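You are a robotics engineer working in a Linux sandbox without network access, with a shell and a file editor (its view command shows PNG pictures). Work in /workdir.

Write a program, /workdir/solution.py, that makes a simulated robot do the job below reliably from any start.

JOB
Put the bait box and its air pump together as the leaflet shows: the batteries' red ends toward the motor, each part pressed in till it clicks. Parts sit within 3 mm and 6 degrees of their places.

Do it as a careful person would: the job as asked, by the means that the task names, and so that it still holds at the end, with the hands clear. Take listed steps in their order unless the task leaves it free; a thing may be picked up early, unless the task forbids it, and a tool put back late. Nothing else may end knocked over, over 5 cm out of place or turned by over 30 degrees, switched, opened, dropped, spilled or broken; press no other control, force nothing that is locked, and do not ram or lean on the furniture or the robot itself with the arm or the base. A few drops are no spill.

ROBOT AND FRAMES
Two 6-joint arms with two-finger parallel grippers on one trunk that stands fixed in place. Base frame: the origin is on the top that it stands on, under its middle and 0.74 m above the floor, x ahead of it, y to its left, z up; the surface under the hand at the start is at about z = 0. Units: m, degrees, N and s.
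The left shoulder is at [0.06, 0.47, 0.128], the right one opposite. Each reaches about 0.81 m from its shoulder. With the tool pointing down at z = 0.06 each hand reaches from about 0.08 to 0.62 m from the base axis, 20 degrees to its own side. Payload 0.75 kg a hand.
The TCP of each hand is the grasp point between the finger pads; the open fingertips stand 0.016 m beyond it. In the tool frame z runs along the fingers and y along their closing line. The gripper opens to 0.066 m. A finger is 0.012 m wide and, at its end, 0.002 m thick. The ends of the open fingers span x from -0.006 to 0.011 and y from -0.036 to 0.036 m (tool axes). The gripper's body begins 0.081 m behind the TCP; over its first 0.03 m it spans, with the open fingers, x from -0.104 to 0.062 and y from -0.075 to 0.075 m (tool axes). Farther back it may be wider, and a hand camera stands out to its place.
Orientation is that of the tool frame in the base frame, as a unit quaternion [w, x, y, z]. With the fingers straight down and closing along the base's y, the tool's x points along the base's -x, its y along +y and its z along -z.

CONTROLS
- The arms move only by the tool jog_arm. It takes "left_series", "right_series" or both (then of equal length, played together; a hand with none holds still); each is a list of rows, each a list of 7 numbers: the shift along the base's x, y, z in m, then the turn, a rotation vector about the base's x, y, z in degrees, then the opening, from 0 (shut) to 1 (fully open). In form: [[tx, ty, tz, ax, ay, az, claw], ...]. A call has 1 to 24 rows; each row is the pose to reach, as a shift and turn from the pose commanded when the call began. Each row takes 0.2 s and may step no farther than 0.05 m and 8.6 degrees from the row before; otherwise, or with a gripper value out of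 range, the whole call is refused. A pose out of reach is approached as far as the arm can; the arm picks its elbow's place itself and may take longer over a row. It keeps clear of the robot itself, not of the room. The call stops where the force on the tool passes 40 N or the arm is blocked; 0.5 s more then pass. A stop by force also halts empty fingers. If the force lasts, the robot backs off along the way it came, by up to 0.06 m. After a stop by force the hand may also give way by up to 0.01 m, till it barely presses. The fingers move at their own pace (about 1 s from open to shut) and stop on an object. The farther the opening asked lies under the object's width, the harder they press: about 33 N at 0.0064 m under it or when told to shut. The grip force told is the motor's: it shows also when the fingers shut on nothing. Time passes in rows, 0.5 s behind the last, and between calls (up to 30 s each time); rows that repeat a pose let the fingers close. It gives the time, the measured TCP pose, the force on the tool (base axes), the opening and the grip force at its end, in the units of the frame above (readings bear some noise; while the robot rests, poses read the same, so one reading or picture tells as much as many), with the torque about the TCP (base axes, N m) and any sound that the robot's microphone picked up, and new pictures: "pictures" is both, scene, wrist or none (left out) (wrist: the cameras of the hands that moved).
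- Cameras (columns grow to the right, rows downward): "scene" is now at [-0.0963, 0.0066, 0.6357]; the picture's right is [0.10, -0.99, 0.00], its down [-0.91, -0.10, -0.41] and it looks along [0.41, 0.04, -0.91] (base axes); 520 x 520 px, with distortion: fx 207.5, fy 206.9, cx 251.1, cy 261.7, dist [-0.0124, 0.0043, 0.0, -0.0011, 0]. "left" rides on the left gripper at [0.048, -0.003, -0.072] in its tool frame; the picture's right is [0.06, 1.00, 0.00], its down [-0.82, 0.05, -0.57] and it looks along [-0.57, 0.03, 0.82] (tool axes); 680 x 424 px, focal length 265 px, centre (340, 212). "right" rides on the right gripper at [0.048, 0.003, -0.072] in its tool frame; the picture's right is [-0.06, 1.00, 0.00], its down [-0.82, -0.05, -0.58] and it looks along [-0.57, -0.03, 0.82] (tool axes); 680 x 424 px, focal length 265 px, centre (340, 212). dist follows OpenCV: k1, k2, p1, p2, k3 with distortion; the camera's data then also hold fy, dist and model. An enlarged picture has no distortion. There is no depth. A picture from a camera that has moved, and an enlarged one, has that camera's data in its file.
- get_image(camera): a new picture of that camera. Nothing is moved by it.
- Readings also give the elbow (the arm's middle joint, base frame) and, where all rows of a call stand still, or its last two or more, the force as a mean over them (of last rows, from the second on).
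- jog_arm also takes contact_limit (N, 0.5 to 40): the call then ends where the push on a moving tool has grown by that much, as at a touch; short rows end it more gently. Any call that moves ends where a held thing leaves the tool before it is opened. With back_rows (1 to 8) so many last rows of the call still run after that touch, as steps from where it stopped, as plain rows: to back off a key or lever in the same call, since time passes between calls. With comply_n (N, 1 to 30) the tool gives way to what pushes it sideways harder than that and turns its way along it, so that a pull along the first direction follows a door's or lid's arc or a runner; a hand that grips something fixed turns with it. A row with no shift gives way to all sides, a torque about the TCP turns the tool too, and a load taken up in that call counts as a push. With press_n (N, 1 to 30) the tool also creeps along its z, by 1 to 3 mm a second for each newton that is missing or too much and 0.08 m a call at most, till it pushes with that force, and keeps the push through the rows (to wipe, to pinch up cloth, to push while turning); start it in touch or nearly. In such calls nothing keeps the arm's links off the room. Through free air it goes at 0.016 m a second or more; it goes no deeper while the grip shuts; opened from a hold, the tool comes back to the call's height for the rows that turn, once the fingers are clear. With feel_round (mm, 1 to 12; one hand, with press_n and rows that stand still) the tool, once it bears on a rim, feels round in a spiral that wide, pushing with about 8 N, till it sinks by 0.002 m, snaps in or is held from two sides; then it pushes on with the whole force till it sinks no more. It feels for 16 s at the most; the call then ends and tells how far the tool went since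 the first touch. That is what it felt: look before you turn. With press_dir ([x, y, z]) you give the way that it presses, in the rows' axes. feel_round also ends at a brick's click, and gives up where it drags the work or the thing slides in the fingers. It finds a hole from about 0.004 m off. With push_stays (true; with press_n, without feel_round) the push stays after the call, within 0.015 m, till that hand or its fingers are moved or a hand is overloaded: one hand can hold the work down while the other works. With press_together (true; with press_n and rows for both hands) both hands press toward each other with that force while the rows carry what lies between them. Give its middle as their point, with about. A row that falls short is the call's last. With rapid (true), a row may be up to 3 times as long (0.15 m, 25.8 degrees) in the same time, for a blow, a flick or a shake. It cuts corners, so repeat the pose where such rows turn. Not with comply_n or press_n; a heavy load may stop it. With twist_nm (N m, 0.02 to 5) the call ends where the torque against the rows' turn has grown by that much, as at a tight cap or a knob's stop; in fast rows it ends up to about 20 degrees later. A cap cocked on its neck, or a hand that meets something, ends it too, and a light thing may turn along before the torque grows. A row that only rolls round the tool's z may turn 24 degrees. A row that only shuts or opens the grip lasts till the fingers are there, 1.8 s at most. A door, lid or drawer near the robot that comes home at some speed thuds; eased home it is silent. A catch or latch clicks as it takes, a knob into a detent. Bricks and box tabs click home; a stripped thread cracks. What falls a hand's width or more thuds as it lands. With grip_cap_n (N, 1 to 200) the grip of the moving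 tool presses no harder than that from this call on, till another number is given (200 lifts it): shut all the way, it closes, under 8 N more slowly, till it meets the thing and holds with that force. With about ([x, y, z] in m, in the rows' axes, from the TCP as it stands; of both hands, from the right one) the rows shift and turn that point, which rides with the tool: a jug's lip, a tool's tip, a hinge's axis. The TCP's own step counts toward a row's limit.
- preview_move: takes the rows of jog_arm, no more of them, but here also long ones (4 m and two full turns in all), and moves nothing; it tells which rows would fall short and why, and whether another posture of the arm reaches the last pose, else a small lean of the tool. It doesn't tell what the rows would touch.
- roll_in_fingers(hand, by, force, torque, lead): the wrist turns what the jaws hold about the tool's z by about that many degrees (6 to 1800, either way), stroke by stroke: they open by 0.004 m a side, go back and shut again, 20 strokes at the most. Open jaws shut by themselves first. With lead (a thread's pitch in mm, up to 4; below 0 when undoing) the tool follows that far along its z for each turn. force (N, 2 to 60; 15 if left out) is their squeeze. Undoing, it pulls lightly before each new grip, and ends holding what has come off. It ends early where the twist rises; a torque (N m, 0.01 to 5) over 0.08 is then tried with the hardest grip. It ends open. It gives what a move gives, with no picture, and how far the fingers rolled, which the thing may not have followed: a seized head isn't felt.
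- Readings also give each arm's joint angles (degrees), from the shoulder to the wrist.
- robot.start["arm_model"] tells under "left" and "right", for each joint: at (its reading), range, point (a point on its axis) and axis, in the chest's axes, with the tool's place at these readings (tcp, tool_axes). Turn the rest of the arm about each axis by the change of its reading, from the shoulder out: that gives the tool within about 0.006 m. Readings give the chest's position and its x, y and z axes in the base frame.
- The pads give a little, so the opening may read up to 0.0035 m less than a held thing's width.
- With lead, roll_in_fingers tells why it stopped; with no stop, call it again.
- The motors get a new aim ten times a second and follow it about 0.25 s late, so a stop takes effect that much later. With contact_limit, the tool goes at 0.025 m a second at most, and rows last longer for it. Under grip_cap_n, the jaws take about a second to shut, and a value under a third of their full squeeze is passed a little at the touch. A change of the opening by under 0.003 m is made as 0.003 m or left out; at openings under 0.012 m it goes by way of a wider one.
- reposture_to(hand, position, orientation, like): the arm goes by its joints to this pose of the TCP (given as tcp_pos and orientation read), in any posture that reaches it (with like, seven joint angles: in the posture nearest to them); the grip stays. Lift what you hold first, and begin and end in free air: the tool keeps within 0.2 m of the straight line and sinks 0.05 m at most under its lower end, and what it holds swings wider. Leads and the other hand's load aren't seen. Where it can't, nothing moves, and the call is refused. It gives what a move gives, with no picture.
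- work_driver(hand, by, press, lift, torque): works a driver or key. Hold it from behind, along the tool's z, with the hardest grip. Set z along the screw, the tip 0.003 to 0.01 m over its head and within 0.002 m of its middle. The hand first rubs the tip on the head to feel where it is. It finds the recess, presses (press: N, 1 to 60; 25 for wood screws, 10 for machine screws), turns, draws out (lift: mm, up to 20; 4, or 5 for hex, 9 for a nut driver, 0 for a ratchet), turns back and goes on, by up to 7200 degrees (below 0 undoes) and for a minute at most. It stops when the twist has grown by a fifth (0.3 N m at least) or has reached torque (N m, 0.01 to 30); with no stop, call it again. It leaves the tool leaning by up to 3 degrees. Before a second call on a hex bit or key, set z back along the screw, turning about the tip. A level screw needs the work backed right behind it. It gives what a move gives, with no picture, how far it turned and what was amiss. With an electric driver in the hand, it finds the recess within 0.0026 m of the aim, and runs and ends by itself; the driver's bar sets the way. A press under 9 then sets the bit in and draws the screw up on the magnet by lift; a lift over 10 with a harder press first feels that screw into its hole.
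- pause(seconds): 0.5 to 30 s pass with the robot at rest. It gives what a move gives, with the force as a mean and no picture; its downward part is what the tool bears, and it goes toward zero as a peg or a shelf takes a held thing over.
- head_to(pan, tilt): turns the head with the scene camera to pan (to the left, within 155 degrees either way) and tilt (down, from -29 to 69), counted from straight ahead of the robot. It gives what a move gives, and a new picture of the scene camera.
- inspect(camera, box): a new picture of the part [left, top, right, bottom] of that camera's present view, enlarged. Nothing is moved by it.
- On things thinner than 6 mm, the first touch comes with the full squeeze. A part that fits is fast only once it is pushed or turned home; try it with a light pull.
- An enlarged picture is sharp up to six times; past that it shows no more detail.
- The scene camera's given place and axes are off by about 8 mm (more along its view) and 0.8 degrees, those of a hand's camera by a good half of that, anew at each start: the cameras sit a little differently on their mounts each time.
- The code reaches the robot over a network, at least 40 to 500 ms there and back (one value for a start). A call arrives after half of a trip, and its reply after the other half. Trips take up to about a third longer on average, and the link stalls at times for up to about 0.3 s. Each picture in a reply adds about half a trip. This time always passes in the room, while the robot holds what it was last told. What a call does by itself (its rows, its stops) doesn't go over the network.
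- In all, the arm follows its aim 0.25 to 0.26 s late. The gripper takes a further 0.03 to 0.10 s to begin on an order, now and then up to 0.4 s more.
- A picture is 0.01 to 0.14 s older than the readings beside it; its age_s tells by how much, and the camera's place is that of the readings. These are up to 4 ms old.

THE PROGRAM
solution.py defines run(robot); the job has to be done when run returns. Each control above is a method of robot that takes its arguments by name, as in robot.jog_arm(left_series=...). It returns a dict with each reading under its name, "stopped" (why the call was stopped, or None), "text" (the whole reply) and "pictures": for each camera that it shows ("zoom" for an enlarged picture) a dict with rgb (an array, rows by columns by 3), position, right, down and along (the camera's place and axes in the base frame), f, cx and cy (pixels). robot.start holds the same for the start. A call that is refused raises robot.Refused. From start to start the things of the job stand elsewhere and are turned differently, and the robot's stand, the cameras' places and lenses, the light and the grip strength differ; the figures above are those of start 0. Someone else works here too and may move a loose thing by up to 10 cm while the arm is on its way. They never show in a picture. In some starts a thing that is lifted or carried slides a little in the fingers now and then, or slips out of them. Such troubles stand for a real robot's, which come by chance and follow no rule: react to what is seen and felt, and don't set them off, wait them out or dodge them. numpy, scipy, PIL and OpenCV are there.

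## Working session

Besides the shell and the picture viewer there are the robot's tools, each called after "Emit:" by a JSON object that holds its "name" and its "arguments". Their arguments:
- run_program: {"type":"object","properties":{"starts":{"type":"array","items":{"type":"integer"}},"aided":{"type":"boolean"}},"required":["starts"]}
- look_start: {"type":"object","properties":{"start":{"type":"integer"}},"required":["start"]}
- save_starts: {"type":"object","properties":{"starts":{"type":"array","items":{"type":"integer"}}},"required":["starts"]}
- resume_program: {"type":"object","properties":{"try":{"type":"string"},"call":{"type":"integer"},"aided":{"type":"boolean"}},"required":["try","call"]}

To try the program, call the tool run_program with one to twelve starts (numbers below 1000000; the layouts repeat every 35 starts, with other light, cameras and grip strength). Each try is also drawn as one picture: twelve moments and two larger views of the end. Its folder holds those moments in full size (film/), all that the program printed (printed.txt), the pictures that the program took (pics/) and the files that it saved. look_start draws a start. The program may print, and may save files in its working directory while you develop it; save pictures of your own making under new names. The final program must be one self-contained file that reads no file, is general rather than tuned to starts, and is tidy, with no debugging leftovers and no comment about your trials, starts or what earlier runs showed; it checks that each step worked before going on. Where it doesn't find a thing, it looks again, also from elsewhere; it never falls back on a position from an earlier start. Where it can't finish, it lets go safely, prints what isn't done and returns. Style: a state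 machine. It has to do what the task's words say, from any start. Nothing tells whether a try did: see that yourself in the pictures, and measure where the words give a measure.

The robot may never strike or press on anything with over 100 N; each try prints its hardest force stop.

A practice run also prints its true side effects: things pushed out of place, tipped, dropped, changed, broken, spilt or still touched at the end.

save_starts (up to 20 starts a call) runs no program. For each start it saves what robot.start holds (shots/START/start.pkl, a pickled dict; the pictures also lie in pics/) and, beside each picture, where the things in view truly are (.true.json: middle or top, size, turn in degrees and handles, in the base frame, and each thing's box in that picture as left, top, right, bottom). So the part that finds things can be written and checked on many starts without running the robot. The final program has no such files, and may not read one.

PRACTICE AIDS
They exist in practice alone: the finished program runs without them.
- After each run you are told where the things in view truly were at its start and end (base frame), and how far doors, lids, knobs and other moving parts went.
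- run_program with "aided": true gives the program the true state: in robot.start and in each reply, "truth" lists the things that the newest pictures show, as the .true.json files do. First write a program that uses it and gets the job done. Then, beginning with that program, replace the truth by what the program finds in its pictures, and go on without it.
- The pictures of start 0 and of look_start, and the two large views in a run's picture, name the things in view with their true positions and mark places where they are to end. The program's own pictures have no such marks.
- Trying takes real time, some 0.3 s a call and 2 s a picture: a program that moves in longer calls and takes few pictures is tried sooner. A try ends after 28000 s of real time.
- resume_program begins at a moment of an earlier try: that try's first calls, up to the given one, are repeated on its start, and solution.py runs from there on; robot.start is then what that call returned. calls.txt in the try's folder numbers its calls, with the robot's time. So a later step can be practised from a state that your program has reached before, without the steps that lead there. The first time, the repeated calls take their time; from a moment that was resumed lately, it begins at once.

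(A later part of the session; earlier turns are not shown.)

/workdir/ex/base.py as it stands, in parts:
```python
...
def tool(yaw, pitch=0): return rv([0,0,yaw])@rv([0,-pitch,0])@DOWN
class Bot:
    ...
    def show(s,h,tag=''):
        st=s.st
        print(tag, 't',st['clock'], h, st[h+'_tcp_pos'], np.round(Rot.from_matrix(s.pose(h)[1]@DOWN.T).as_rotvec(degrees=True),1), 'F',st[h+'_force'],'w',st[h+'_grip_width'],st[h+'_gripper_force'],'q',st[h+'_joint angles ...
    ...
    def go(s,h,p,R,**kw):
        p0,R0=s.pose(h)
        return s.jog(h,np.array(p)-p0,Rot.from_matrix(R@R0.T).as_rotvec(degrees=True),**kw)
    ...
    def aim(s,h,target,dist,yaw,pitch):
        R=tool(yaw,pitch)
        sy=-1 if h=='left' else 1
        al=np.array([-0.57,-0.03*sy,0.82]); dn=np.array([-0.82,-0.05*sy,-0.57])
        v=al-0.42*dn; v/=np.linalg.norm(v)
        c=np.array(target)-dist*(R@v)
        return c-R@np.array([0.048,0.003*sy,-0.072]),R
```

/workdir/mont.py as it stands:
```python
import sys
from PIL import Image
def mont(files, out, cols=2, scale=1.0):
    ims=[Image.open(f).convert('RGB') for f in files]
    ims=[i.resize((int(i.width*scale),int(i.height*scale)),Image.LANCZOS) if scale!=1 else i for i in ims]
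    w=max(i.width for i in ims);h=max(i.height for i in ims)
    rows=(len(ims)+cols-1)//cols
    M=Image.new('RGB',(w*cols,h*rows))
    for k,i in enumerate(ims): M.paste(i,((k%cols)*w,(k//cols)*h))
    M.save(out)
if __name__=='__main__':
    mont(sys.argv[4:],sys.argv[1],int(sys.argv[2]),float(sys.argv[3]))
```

View /workdir/v/a.png

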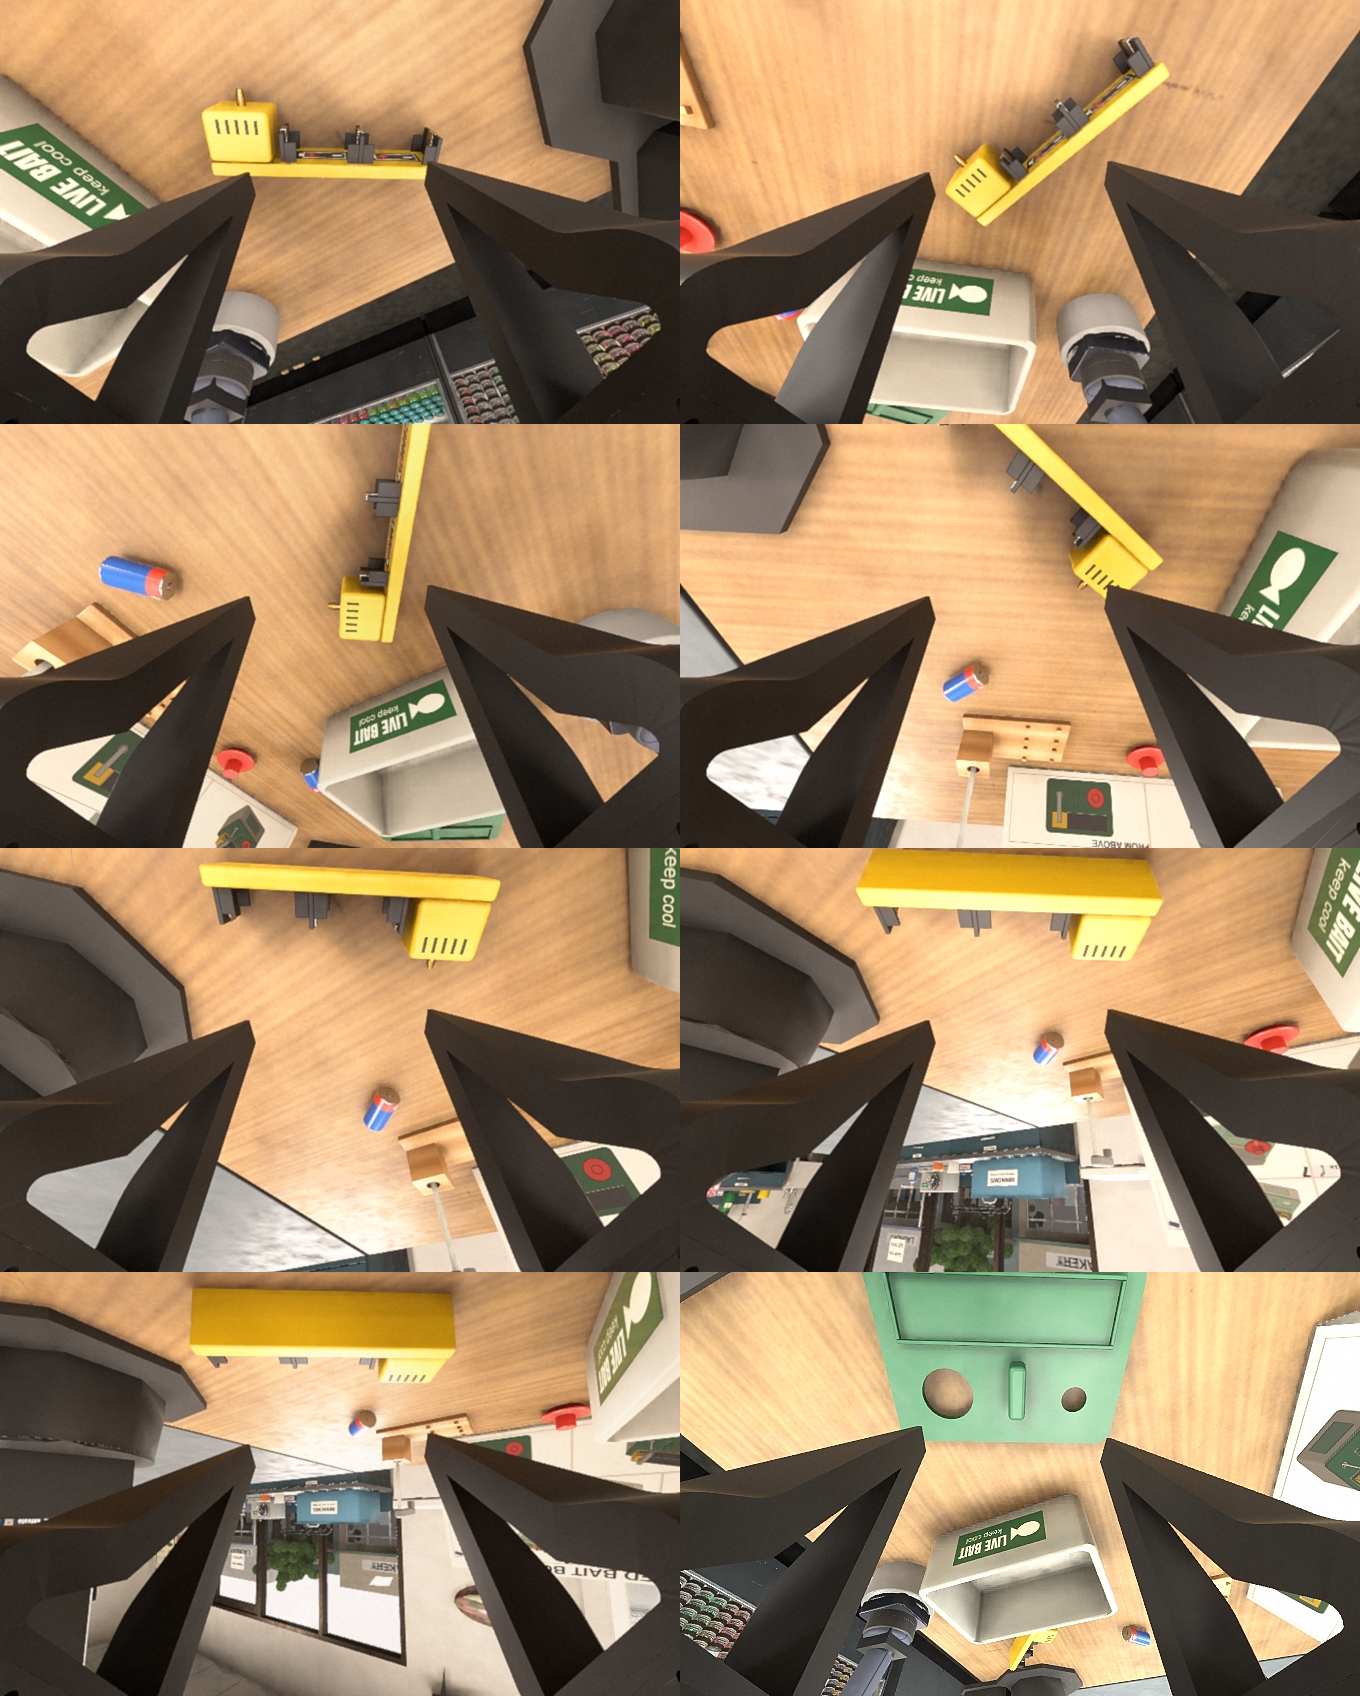

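View /workdir/v/b.png

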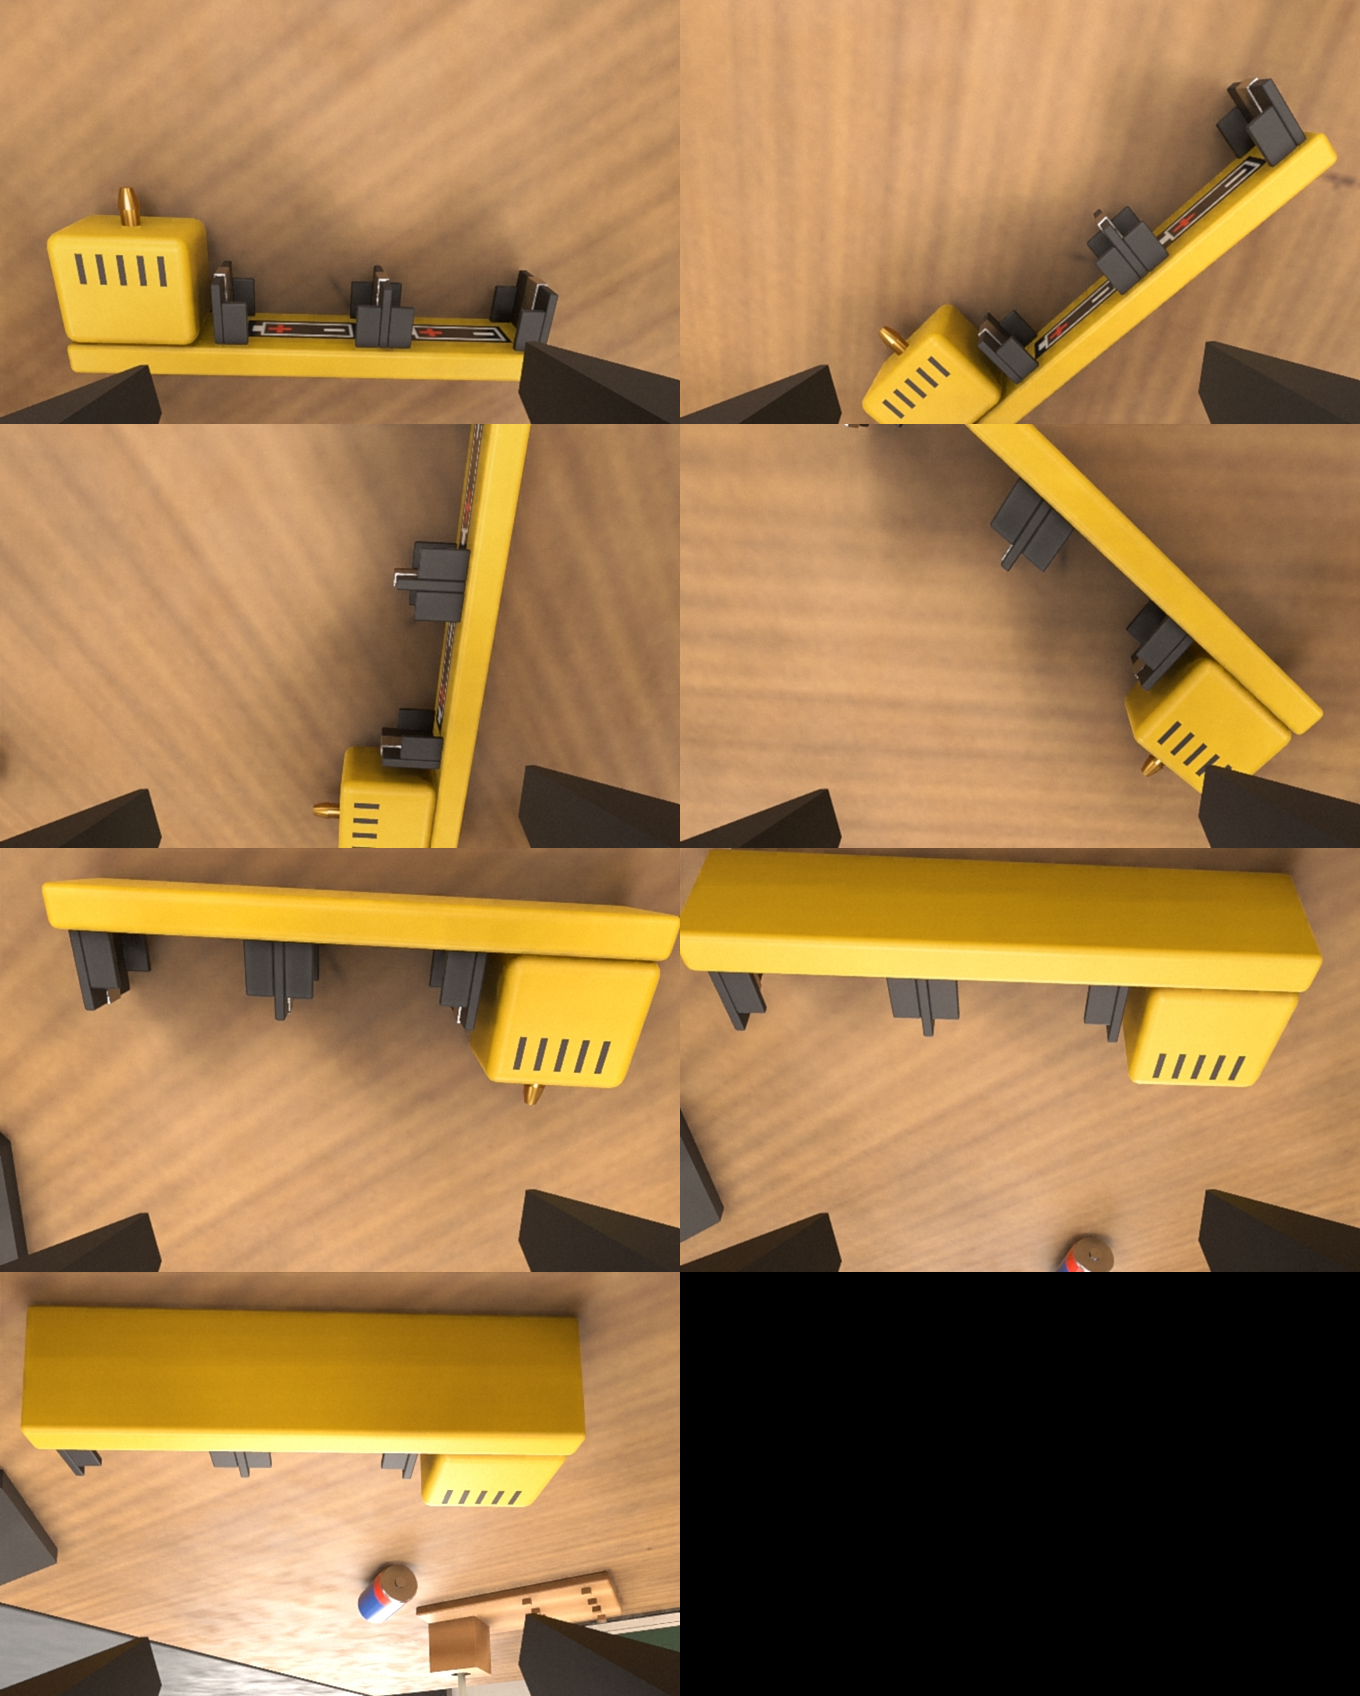

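```bash
cd /workdir; cat >> ex/base.py <<'EOF'
def proj(p,X):
    d=np.array(X)-p['position']; z=d@p['along']
    return np.array([p['cx']+p['f']*(d@p['right'])/z, p['cy']+p['f']*(d@p['down'])/z]),z
def view(b,h,name,target,dist,yaw,pitch,rad):
    p,R=b.aim(h,target,dist,yaw,pitch)
    if p[2]<0.04: print('too low',name,p); return
    b.go(h,p,R); b.show(h,name)
    pic=b.pic(h,name); uv,z=proj(pic,target); r=pic['f']*rad/z
    b.pic(h,name+'z',[max(0,uv[0]-1.6*r),max(0,uv[1]-r),min(680,uv[0]+1.6*r),min(424,uv[1]+r)])
EOF
cat > ex/e2.py <<'EOF'
def run(robot):
    b=Bot(robot)
    pipe=[0.464,-0.286,0.10]
    b.go('right',[0.3,-0.45,0.25],tool(0))
    view(b,'right','pipe0',pipe,0.25,75,70,0.09)
    view(b,'right','pipe1',[0.464,-0.286,0.13],0.18,75,90,0.06)
    b.go('right',[0.3,-0.45,0.25],tool(0))
    view(b,'right','pipe2',pipe,0.22,20,55,0.09)
    b.go('right',[0.3,-0.35,0.25],tool(0))
    view(b,'right','pipe3',[0.464,-0.286,0.14],0.2,0,0,0.07)
    b.go('right',[0.3,-0.3,0.25],tool(0))
    view(b,'right','bat0',[0.313,-0.291,0.013],0.16,40,0,0.05)
    view(b,'right','box0',[0.191,0.009,0.06],0.26,90,30,0.12)
    view(b,'right','plug0',[0.448,-0.051,0.015],0.2,60,50,0.05)
    b.go('right',[0.25,-0.3,0.25],tool(0))
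    b.pic('scene','gr0',[290,40,470,220])
    view(b,'left','cov0',[0.503,0.295,0.017],0.2,-30,30,0.07)
    view(b,'left','cov1',[0.503,0.295,0.017],0.2,-60,50,0.07)
    view(b,'left','lid3',[0.264,0.24,0.015],0.25,-80,55,0.09)
    view(b,'left','lid4',[0.264,0.24,0.015],0.22,-22,15,0.1)
    view(b,'left','box1',[0.191,0.009,0.06],0.26,-90,20,0.12)
    b.go('left',[0.25,0.2,0.2],tool(-90))
    b.pic('scene','gr1',[90,100,270,280])
EOF
cat ex/base.py ex/e2.py > solution.py
```

```text
(no output)
```

Emit:
{"name": "run_program", "arguments": {"starts": [0], "aided": true}}

```text
start 0: the program ran to its end; ended at 49 s after 44 calls; force stops 0; side effects: none; picture: runs/005_start0/film.png
truly, at the start (base frame, m): bait box middle [0.191, 0.009, 0.043], turned -178.0 degrees; bait box lid middle [0.264, 0.24, 0.019], turned -22.0 degrees; air pump middle [0.132, -0.223, 0.02], turned 55.0 degrees; battery middle [0.365, 0.028, 0.013], turned 72.0 degrees; battery middle [0.313, -0.291, 0.013], turned 130.0 degrees; battery cover middle [0.503, 0.295, 0.017], turned -48.0 degrees; air pipe middle [0.464, -0.286, 0.077], turned -91.0 degrees; hatch plug middle [0.448, -0.051, 0.015], turned 121.0 degrees; parts stand middle [0.43, -0.235, 0.025], turned -91.0 degrees
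truly, at the end (base frame, m): bait box middle [0.191, 0.009, 0.043], turned -178.0 degrees; bait box lid middle [0.264, 0.24, 0.019], turned -22.0 degrees; air pump middle [0.132, -0.223, 0.02], turned 55.0 degrees; battery middle [0.365, 0.028, 0.013], turned 72.0 degrees; battery middle [0.313, -0.291, 0.013], turned 130.0 degrees; battery cover middle [0.503, 0.295, 0.017], turned -48.0 degrees; air pipe middle [0.464, -0.286, 0.077], turned -91.0 degrees; hatch plug middle [0.448, -0.051, 0.015], turned 121.0 degrees; parts stand middle [0.43, -0.235, 0.025], turned -91.0 degrees; bait box leaflet middle [0.605, -0.036, 0.133], turned -91.0 degrees
pipe0 t 4.7 right [0.4168, -0.4449, 0.1529] [ 46.6 -58.9  63.9] F [-6.7, 4.1, 0.4] w 0.0659 0.1 q [-26.9, 11.0, 0.0, 118.7, 67.3, 86.6, -129.8] None
pipe1 t 6.7 right [0.4424, -0.3887, 0.1433] [ 57.4 -75.9  58.6] F [2.1, -0.6, 3.5] w 0.0659 0.0 q [-18.7, 22.0, 0.0, 120.9, 87.0, 91.7, -143.7] None
pipe2 t 13.3 right [0.3566, -0.3284, 0.1888] [  9.6 -54.4  17.2] F [-0.6, 1.7, 4.5] w 0.0659 0.0 q [31.6, -32.8, 0.0, 144.1, -35.4, 17.4, 41.9] None
pipe3 t 18.2 right [0.4692, -0.2864, 0.2601] [0.1 0.6 0. ] F [-12.3, -5.3, -7.9] w 0.0659 0.1 q [24.0, 20.0, 0.0, 56.5, 0.4, 104.0, 24.0] None
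bat0 t 22.7 right [0.3217, -0.2856, 0.1009] [ 0.9 -0.6 40.1] F [0.0, 0.2, 3.9] w 0.0659 0.1 q [34.7, -2.4, 0.0, 118.0, 0.7, 63.6, -5.7] None
box0 t 25.9 right [0.193, -0.0936, 0.2049] [ 22.8 -22.4  87.4] F [-3.3, -7.6, -2.4] w 0.0659 0.1 q [64.5, -8.4, 0.0, 108.8, 15.0, 54.2, -31.1] None
plug0 t 28.8 right [0.4026, -0.1242, 0.1079] [ 26.3 -46.3  56.9] F [0.0, -0.6, 3.4] w 0.0659 0.0 q [38.5, 8.1, 0.0, 119.5, 78.2, 17.0, -92.8] None
cov0 t 34.6 left [0.4541, 0.3261, 0.1311] [ -8.  -29.4 -29.1] F [-0.2, 0.1, 4.1] w 0.0659 0.1 q [17.0, -2.0, 0.0, 116.8, 11.1, 36.3, -20.1] None
cov1 t 37.3 left [0.4566, 0.3713, 0.0971] [-26.8 -44.8 -55.8] F [-6.5, -2.2, 1.5] w 0.0659 0.1 q [-6.2, 6.7, 0.0, 123.4, 67.1, 49.8, -112.3] None
lid3 t 40.2 left [0.2466, 0.3815, 0.1135] [-38.4 -46.4 -73. ] F [6.8, 1.7, -2.4] w 0.0659 0.0 q [-25.3, -20.0, 0.0, 152.9, 55.2, 76.8, -133.7] None
lid4 t 43.5 left [0.2277, 0.2587, 0.1508] [ -2.2 -14.3 -22.5] F [-2.4, 5.7, -2.9] w 0.0659 0.1 q [58.1, -22.4, 0.0, 128.6, -9.9, 62.7, 39.0] None
box1 t 46.8 left [0.1955, 0.0777, 0.2281] [-15.8 -14.9 -88.6] F [-3.1, 8.4, -3.2] w 0.0659 0.1 q [67.1, -1.2, 0.0, 93.7, 8.4, 69.8, -24.1] None
```

```bash
cd /workdir; R=$(ls -d runs/*/ | tail -1); echo $R; python3 mont.py v/a.png 2 1 $R/pipe?z.png $R/bat0z.png $R/plug0z.png $R/cov?z.png;  python3 mont.py v/b.png 2 1 $R/box?z.png $R/lid?z.png $R/gr?.png
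```

```text
runs/005_start0/
```

View /workdir/v/a.png

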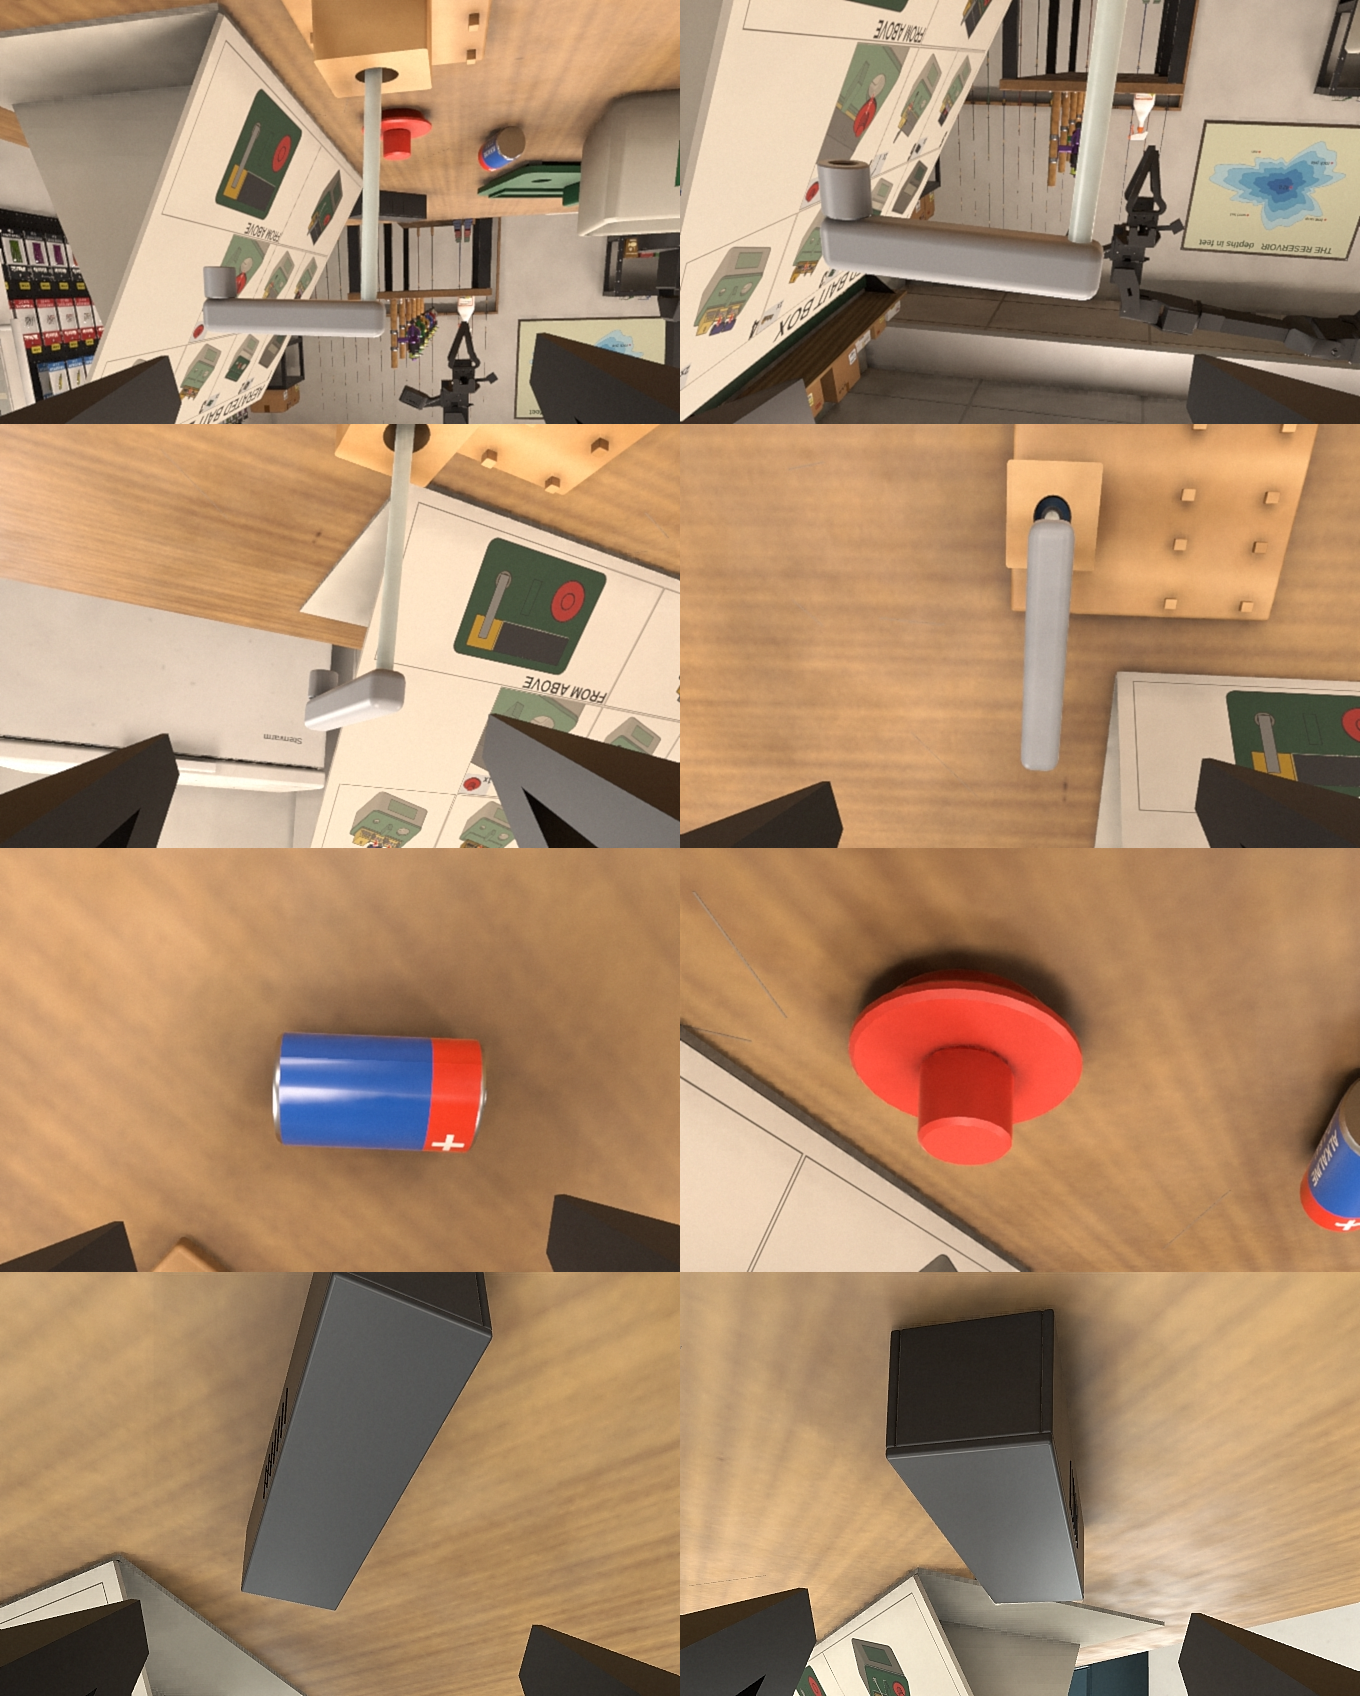

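View /workdir/v/b.png

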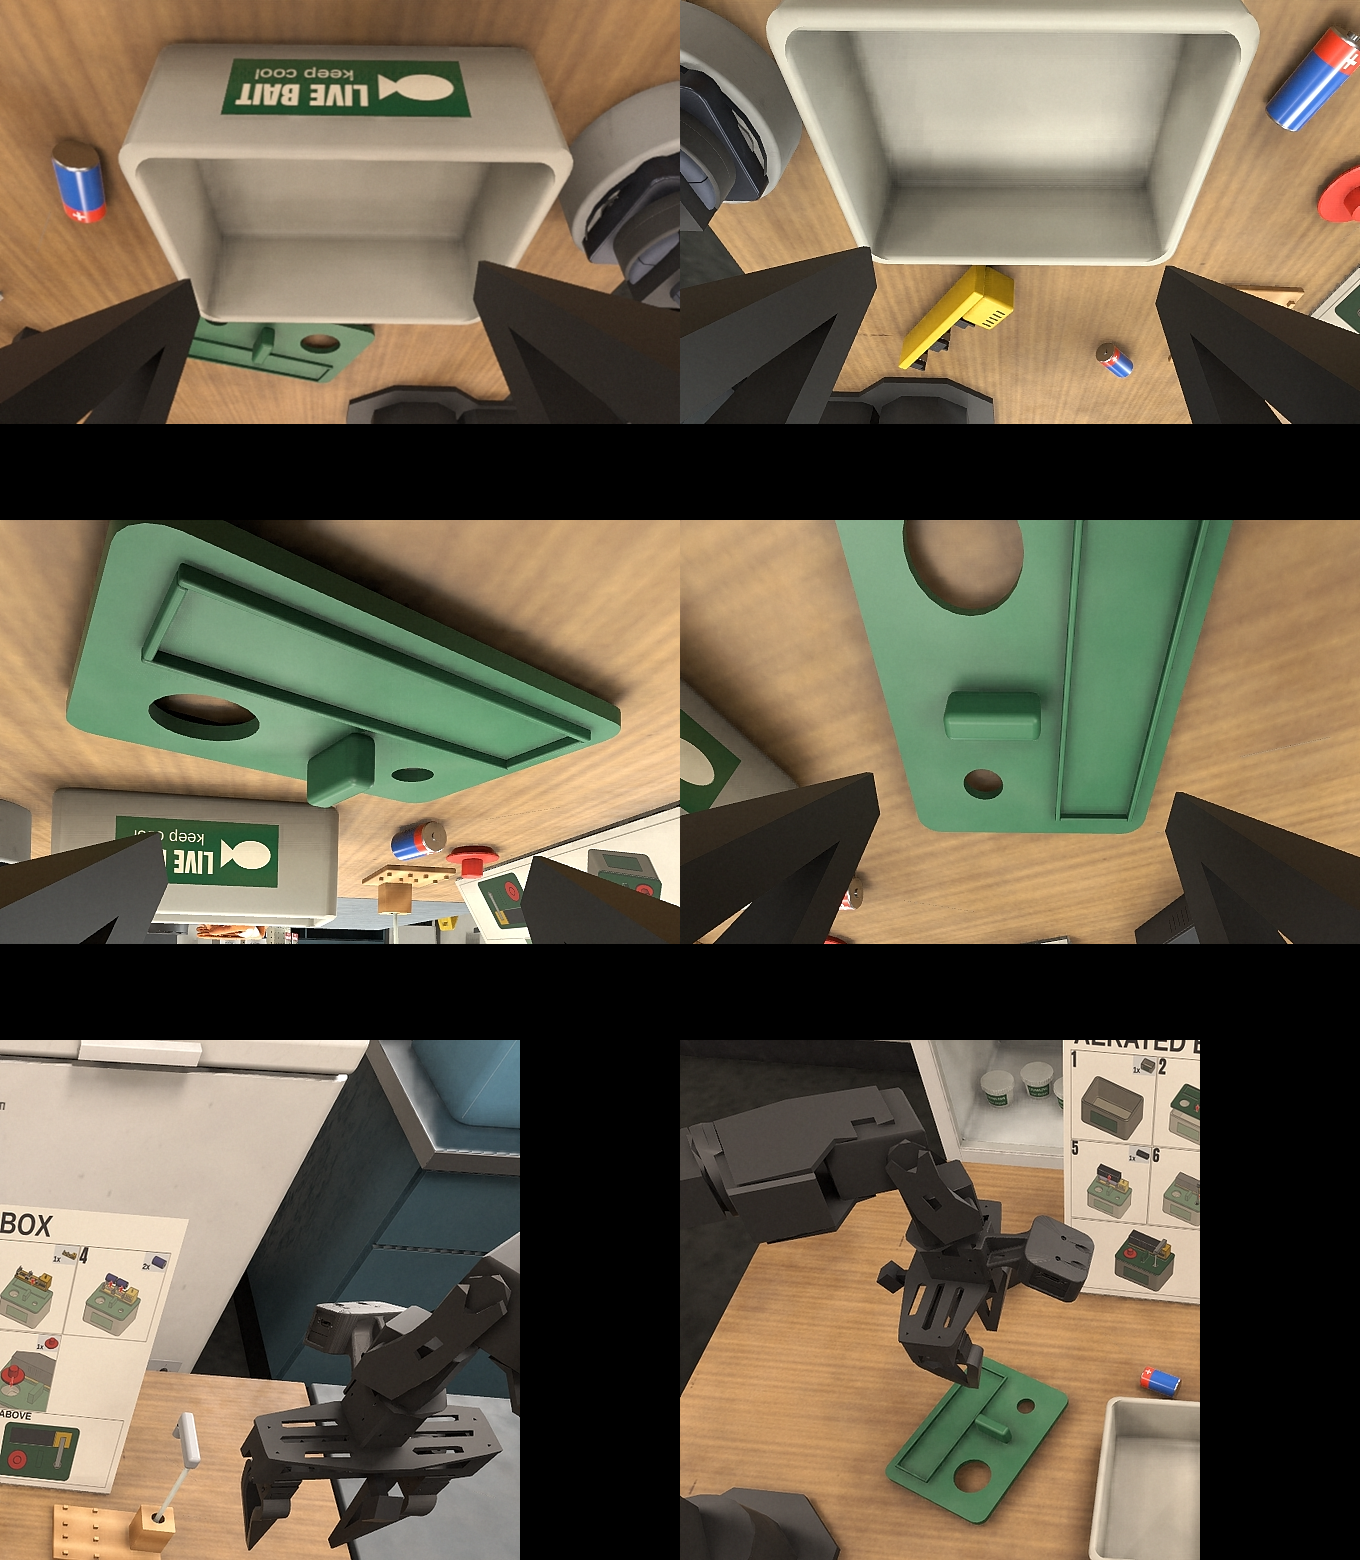

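```bash
cd /workdir; mkdir -p src; cat > src/a_geom.py <<'EOF'
"""Assemble the aerated bait box: lid, pump, batteries, cover, air pipe, hatch plug."""
import itertools
from dataclasses import dataclass, field

import cv2
import numpy as np
from scipy.spatial.transform import Rotation

MM = 0.001
DEG = np.pi / 180
X, Y, Z = np.eye(3)


# ---------------------------------------------------------------- rigid motions

def turn(vector):
    """Rotation matrix of a rotation vector in radians."""
    return cv2.Rodrigues(np.asarray(vector, float))[0]


def turn_vector(matrix):
    return Rotation.from_matrix(matrix).as_rotvec()


def pose(position=(0, 0, 0), axes=None):
    result = np.eye(4)
    result[:3, 3] = position
    if axes is not None:
        result[:3, :3] = axes
    return result


def inverse(frame):
    return pose(-frame[:3, :3].T @ frame[:3, 3], frame[:3, :3].T)


def carry(frame, points):
    return np.asarray(points, float) @ frame[:3, :3].T + frame[:3, 3]


def shifted(frame, shift):
    return pose(frame[:3, 3] + shift, frame[:3, :3])


def nudged(frame, step):
    """The frame shifted by step[:3] and turned about its own origin by step[3:]."""
    return pose(frame[:3, 3] + step[:3], turn(step[3:]) @ frame[:3, :3])


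def difference(frame, origin):
    """The step that nudges origin onto frame."""
    return np.r_[frame[:3, 3] - origin[:3, 3], turn_vector(frame[:3, :3] @ origin[:3, :3].T)]


def heading(frame):
    return np.arctan2(frame[1, 0], frame[0, 0])


def norm(vector):
    return np.linalg.norm(vector, axis=-1)


def unit(vector):
    return vector / np.maximum(norm(vector), 1e-12)[..., None]


def wrapped(angle):
    return (angle + np.pi) % (2 * np.pi) - np.pi


def information(shift, rotation):
    """Information matrix of a pose from its standard deviations along and about the base axes."""
    return np.diag(1 / np.r_[np.broadcast_to(shift, 3), np.broadcast_to(rotation, 3)] ** 2)

EOF
cat > ex/cols.py <<'EOF'
import sys; sys.path.insert(0,'/workdir/src')
from a_geom import *
import pickle, json
import matplotlib
EOF
python3 -c "import matplotlib; print(matplotlib.__version__)"; python3 -c "import numba" ; pip list 2>/dev/null | head -40
```

```text
Traceback (most recent call last):
  File "<string>", line 1, in <module>
    import matplotlib; print(matplotlib.__version__)
    ^^^^^^^^^^^^^^^^^
ModuleNotFoundError: No module named 'matplotlib'
Traceback (most recent call last):
  File "<string>", line 1, in <module>
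    import numba
ModuleNotFoundError: No module named 'numba'
```

```bash
cd /workdir; cat > ex/cols.py <<'EOF'
import numpy as np, cv2, pickle, json, glob
def feat(rgb):
    l=np.log(rgb.astype(float)+10); return l[...,0]-l[...,1], l[...,2]-l[...,1], l.max(-1)
def plot(pix):
    a,b,L=feat(pix)
    im=np.full((700,700,3),255,np.uint8)
    for v in np.arange(-1.5,2,0.5):
        k=int(300+v*200); cv2.line(im,(k,0),(k,700),(200,200,200)); k=int(300-v*200); cv2.line(im,(0,k),(700,k),(200,200,200))
    im[np.clip(300-b*200,0,699).astype(int),np.clip(300+a*200,0,699).astype(int)]=pix
    return im
P=[];W=[]
for s in range(25):
    st=pickle.load(open(f'shots/{s}/start.pkl','rb'))
    for cam in ('scene','left','right'):
        rgb=st['pictures'][cam]['rgb']
        for t in json.load(open(f'shots/{s}/pics/000_{cam}.true.json'))['things']:
            if 'leaf' in t['name']: continue
            l,u,r,d=t['box']; im=rgb[u:d,l:r]
            if im.size==0 or min(im.shape[:2])<4: continue
            g=cv2.morphologyEx(im,cv2.MORPH_GRADIENT,np.ones((3,3),np.uint8)).max(-1)
            p=im[g<45]; 
            if len(p): P.append(p[np.random.choice(len(p),min(len(p),300))])
    rgb=st['pictures']['scene']['rgb']
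    print(s,[np.round(feat(np.median(st['pictures'][c]['rgb'][sl].reshape(-1,3),0)),2).tolist() for c,sl in (('scene',np.s_[250:300,170:340]),('left',np.s_[:120,200:480]),('right',np.s_[:120,200:480]))])
P=np.concatenate(P); np.random.shuffle(P)
Q=np.concatenate([pickle.load(open(f,'rb'))['pic']['rgb'][::6,::6].reshape(-1,3) for f in glob.glob('runs/00[45]*/*.pkl')]); np.random.shuffle(Q)
cv2.imwrite('v/a.png',np.hstack([plot(P),plot(Q)])[...,::-1])
EOF
python3 ex/cols.py
```

```text
Traceback (most recent call last):
  File "/workdir/ex/cols.py", line 18, in <module>
    l,u,r,d=t['box']; im=rgb[u:d,l:r]
            ~^^^^^^^
KeyError: 'box'
```

View /workdir/v/a.png

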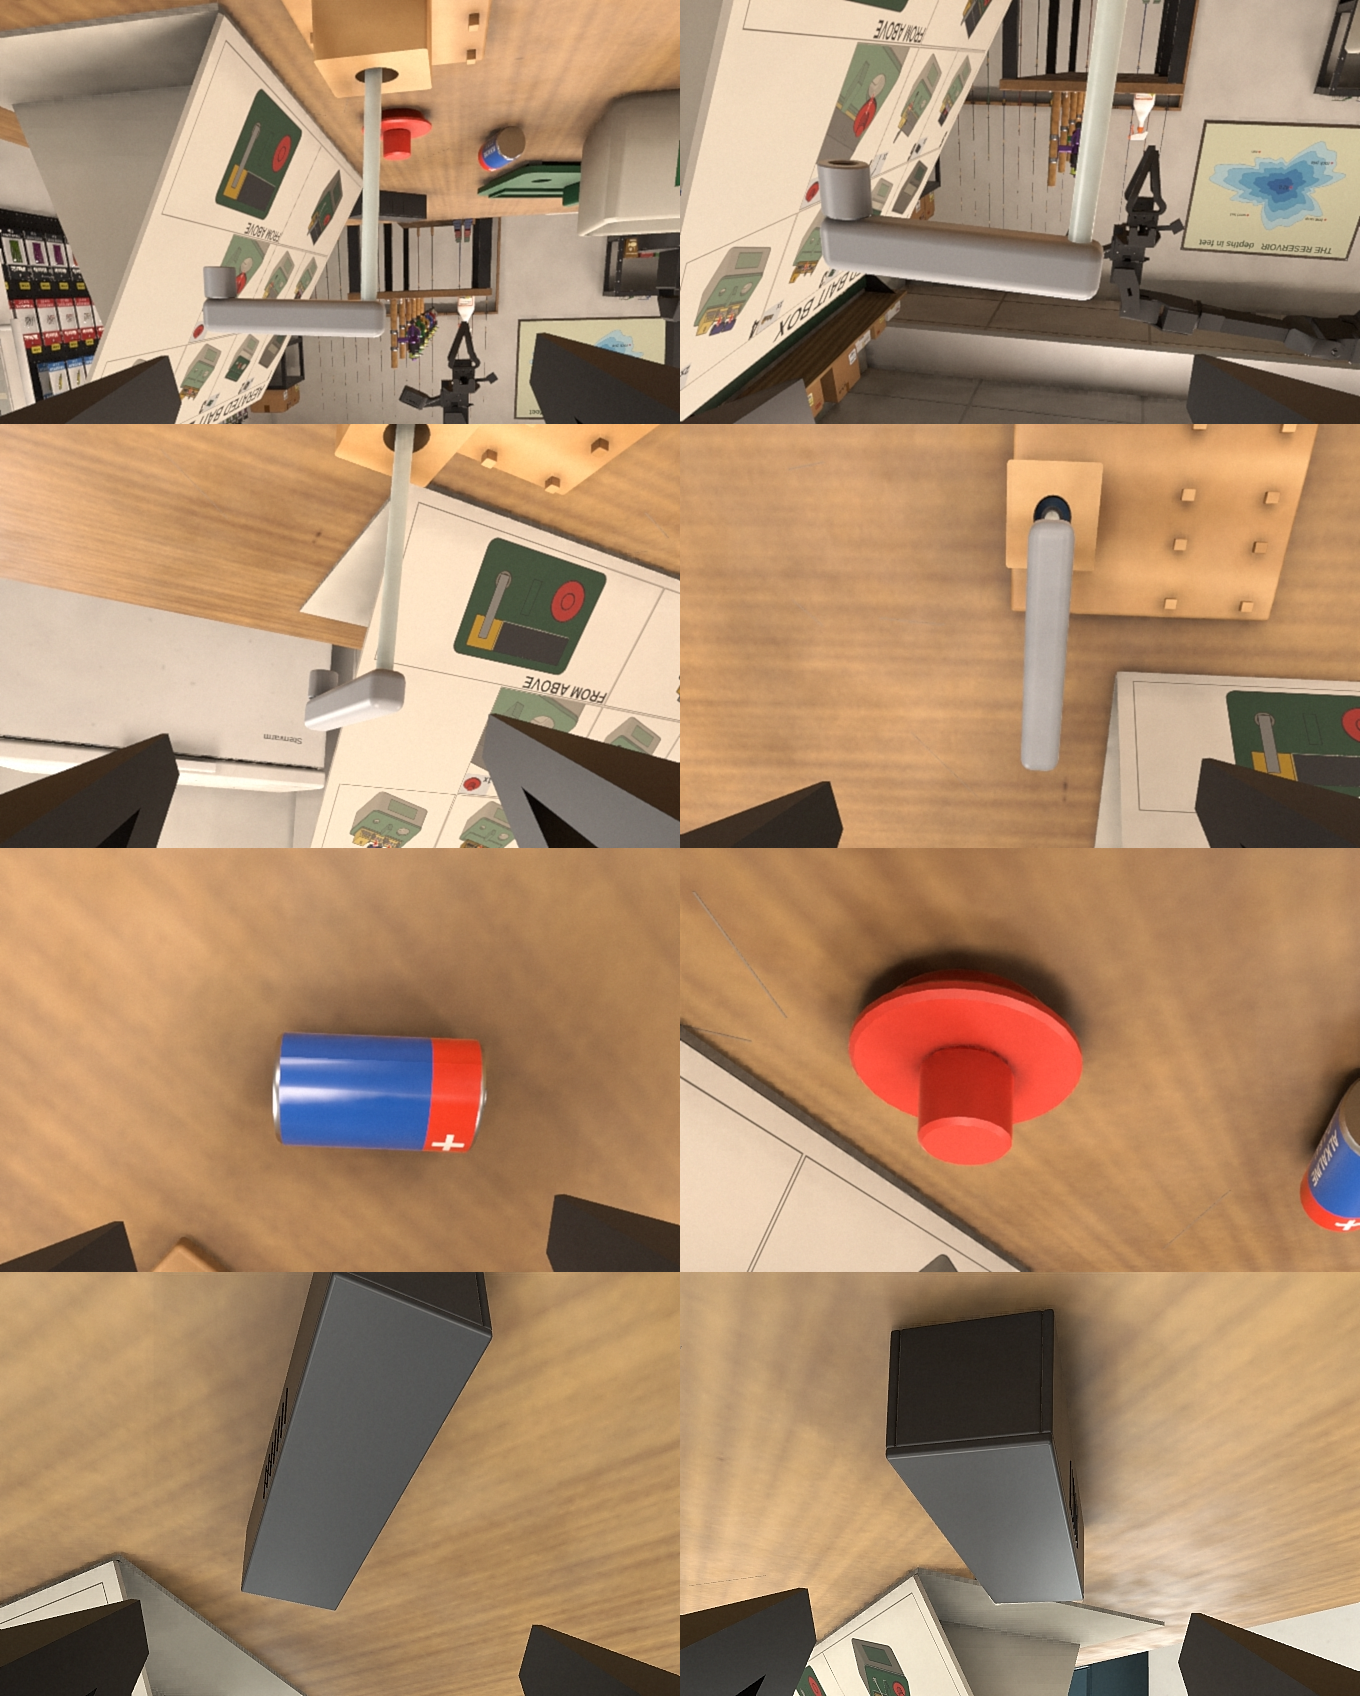

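```bash
cd /workdir; sed -i "s/if 'leaf' in t\['name'\]: continue/if 'leaf' in t['name'] or 'box' not in t: continue/" ex/cols.py; python3 ex/cols.py && cp v/a.png v/cols.png
```

```text
0 [[0.23, -0.3, 5.47], [0.18, -0.29, 5.58], [0.23, -0.28, 5.44]]
1 [[0.24, -0.3, 5.24], [0.13, -0.14, 5.08], [0.27, -0.36, 5.08]]
2 [[0.18, -0.34, 5.14], [0.07, -0.22, 5.12], [0.19, -0.34, 5.14]]
3 [[0.15, -0.26, 5.28], [0.2, -0.27, 5.34], [0.23, -0.28, 5.53]]
4 [[0.2, -0.28, 5.26], [0.08, -0.13, 5.11], [0.22, -0.29, 5.19]]
5 [[0.19, -0.28, 5.21], [0.21, -0.23, 5.38], [0.22, -0.31, 5.26]]
6 [[0.15, -0.26, 5.14], [-0.04, 0.01, 5.38], [0.11, -0.21, 5.18]]
7 [[0.13, -0.24, 4.91], [0.07, -0.13, 5.06], [0.2, -0.3, 5.05]]
8 [[0.17, -0.28, 5.3], [0.24, -0.33, 5.43], [0.21, -0.28, 5.48]]
9 [[0.32, -0.35, 5.31], [0.09, -0.2, 5.06], [0.14, -0.28, 5.2]]
10 [[0.14, -0.25, 5.24], [0.14, -0.21, 5.28], [0.19, -0.24, 5.31]]
11 [[0.18, -0.24, 5.35], [0.22, -0.28, 5.4], [0.18, -0.28, 5.36]]
12 [[0.13, -0.2, 5.29], [0.06, -0.1, 5.17], [0.18, -0.24, 5.35]]
13 [[0.19, -0.28, 5.18], [0.18, -0.27, 5.07], [0.17, -0.26, 5.33]]
14 [[0.2, -0.31, 5.3], [0.21, -0.26, 5.28], [0.26, -0.35, 5.29]]
15 [[0.14, -0.25, 5.27], [0.13, -0.24, 5.29], [0.17, -0.23, 5.42]]
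16 [[0.26, -0.3, 5.31], [0.2, -0.28, 5.39], [0.18, -0.24, 5.29]]
17 [[0.22, -0.26, 5.1], [0.22, -0.29, 5.24], [0.25, -0.28, 5.46]]
18 [[0.2, -0.27, 5.42], [0.03, -0.12, 5.11], [0.18, -0.3, 5.26]]
19 [[0.22, -0.32, 5.42], [0.24, -0.33, 5.31], [0.26, -0.32, 5.44]]
20 [[0.25, -0.27, 5.24], [0.2, -0.27, 5.2], [0.21, -0.27, 5.37]]
21 [[0.17, -0.29, 5.17], [0.09, -0.21, 5.26], [0.18, -0.26, 5.28]]
22 [[0.23, -0.3, 5.26], [0.13, -0.22, 5.08], [0.25, -0.33, 5.21]]
23 [[0.15, -0.29, 5.04], [0.2, -0.31, 5.27], [0.25, -0.3, 5.4]]
24 [[0.17, -0.26, 5.1], [0.09, -0.1, 5.2], [0.27, -0.34, 5.38]]
```

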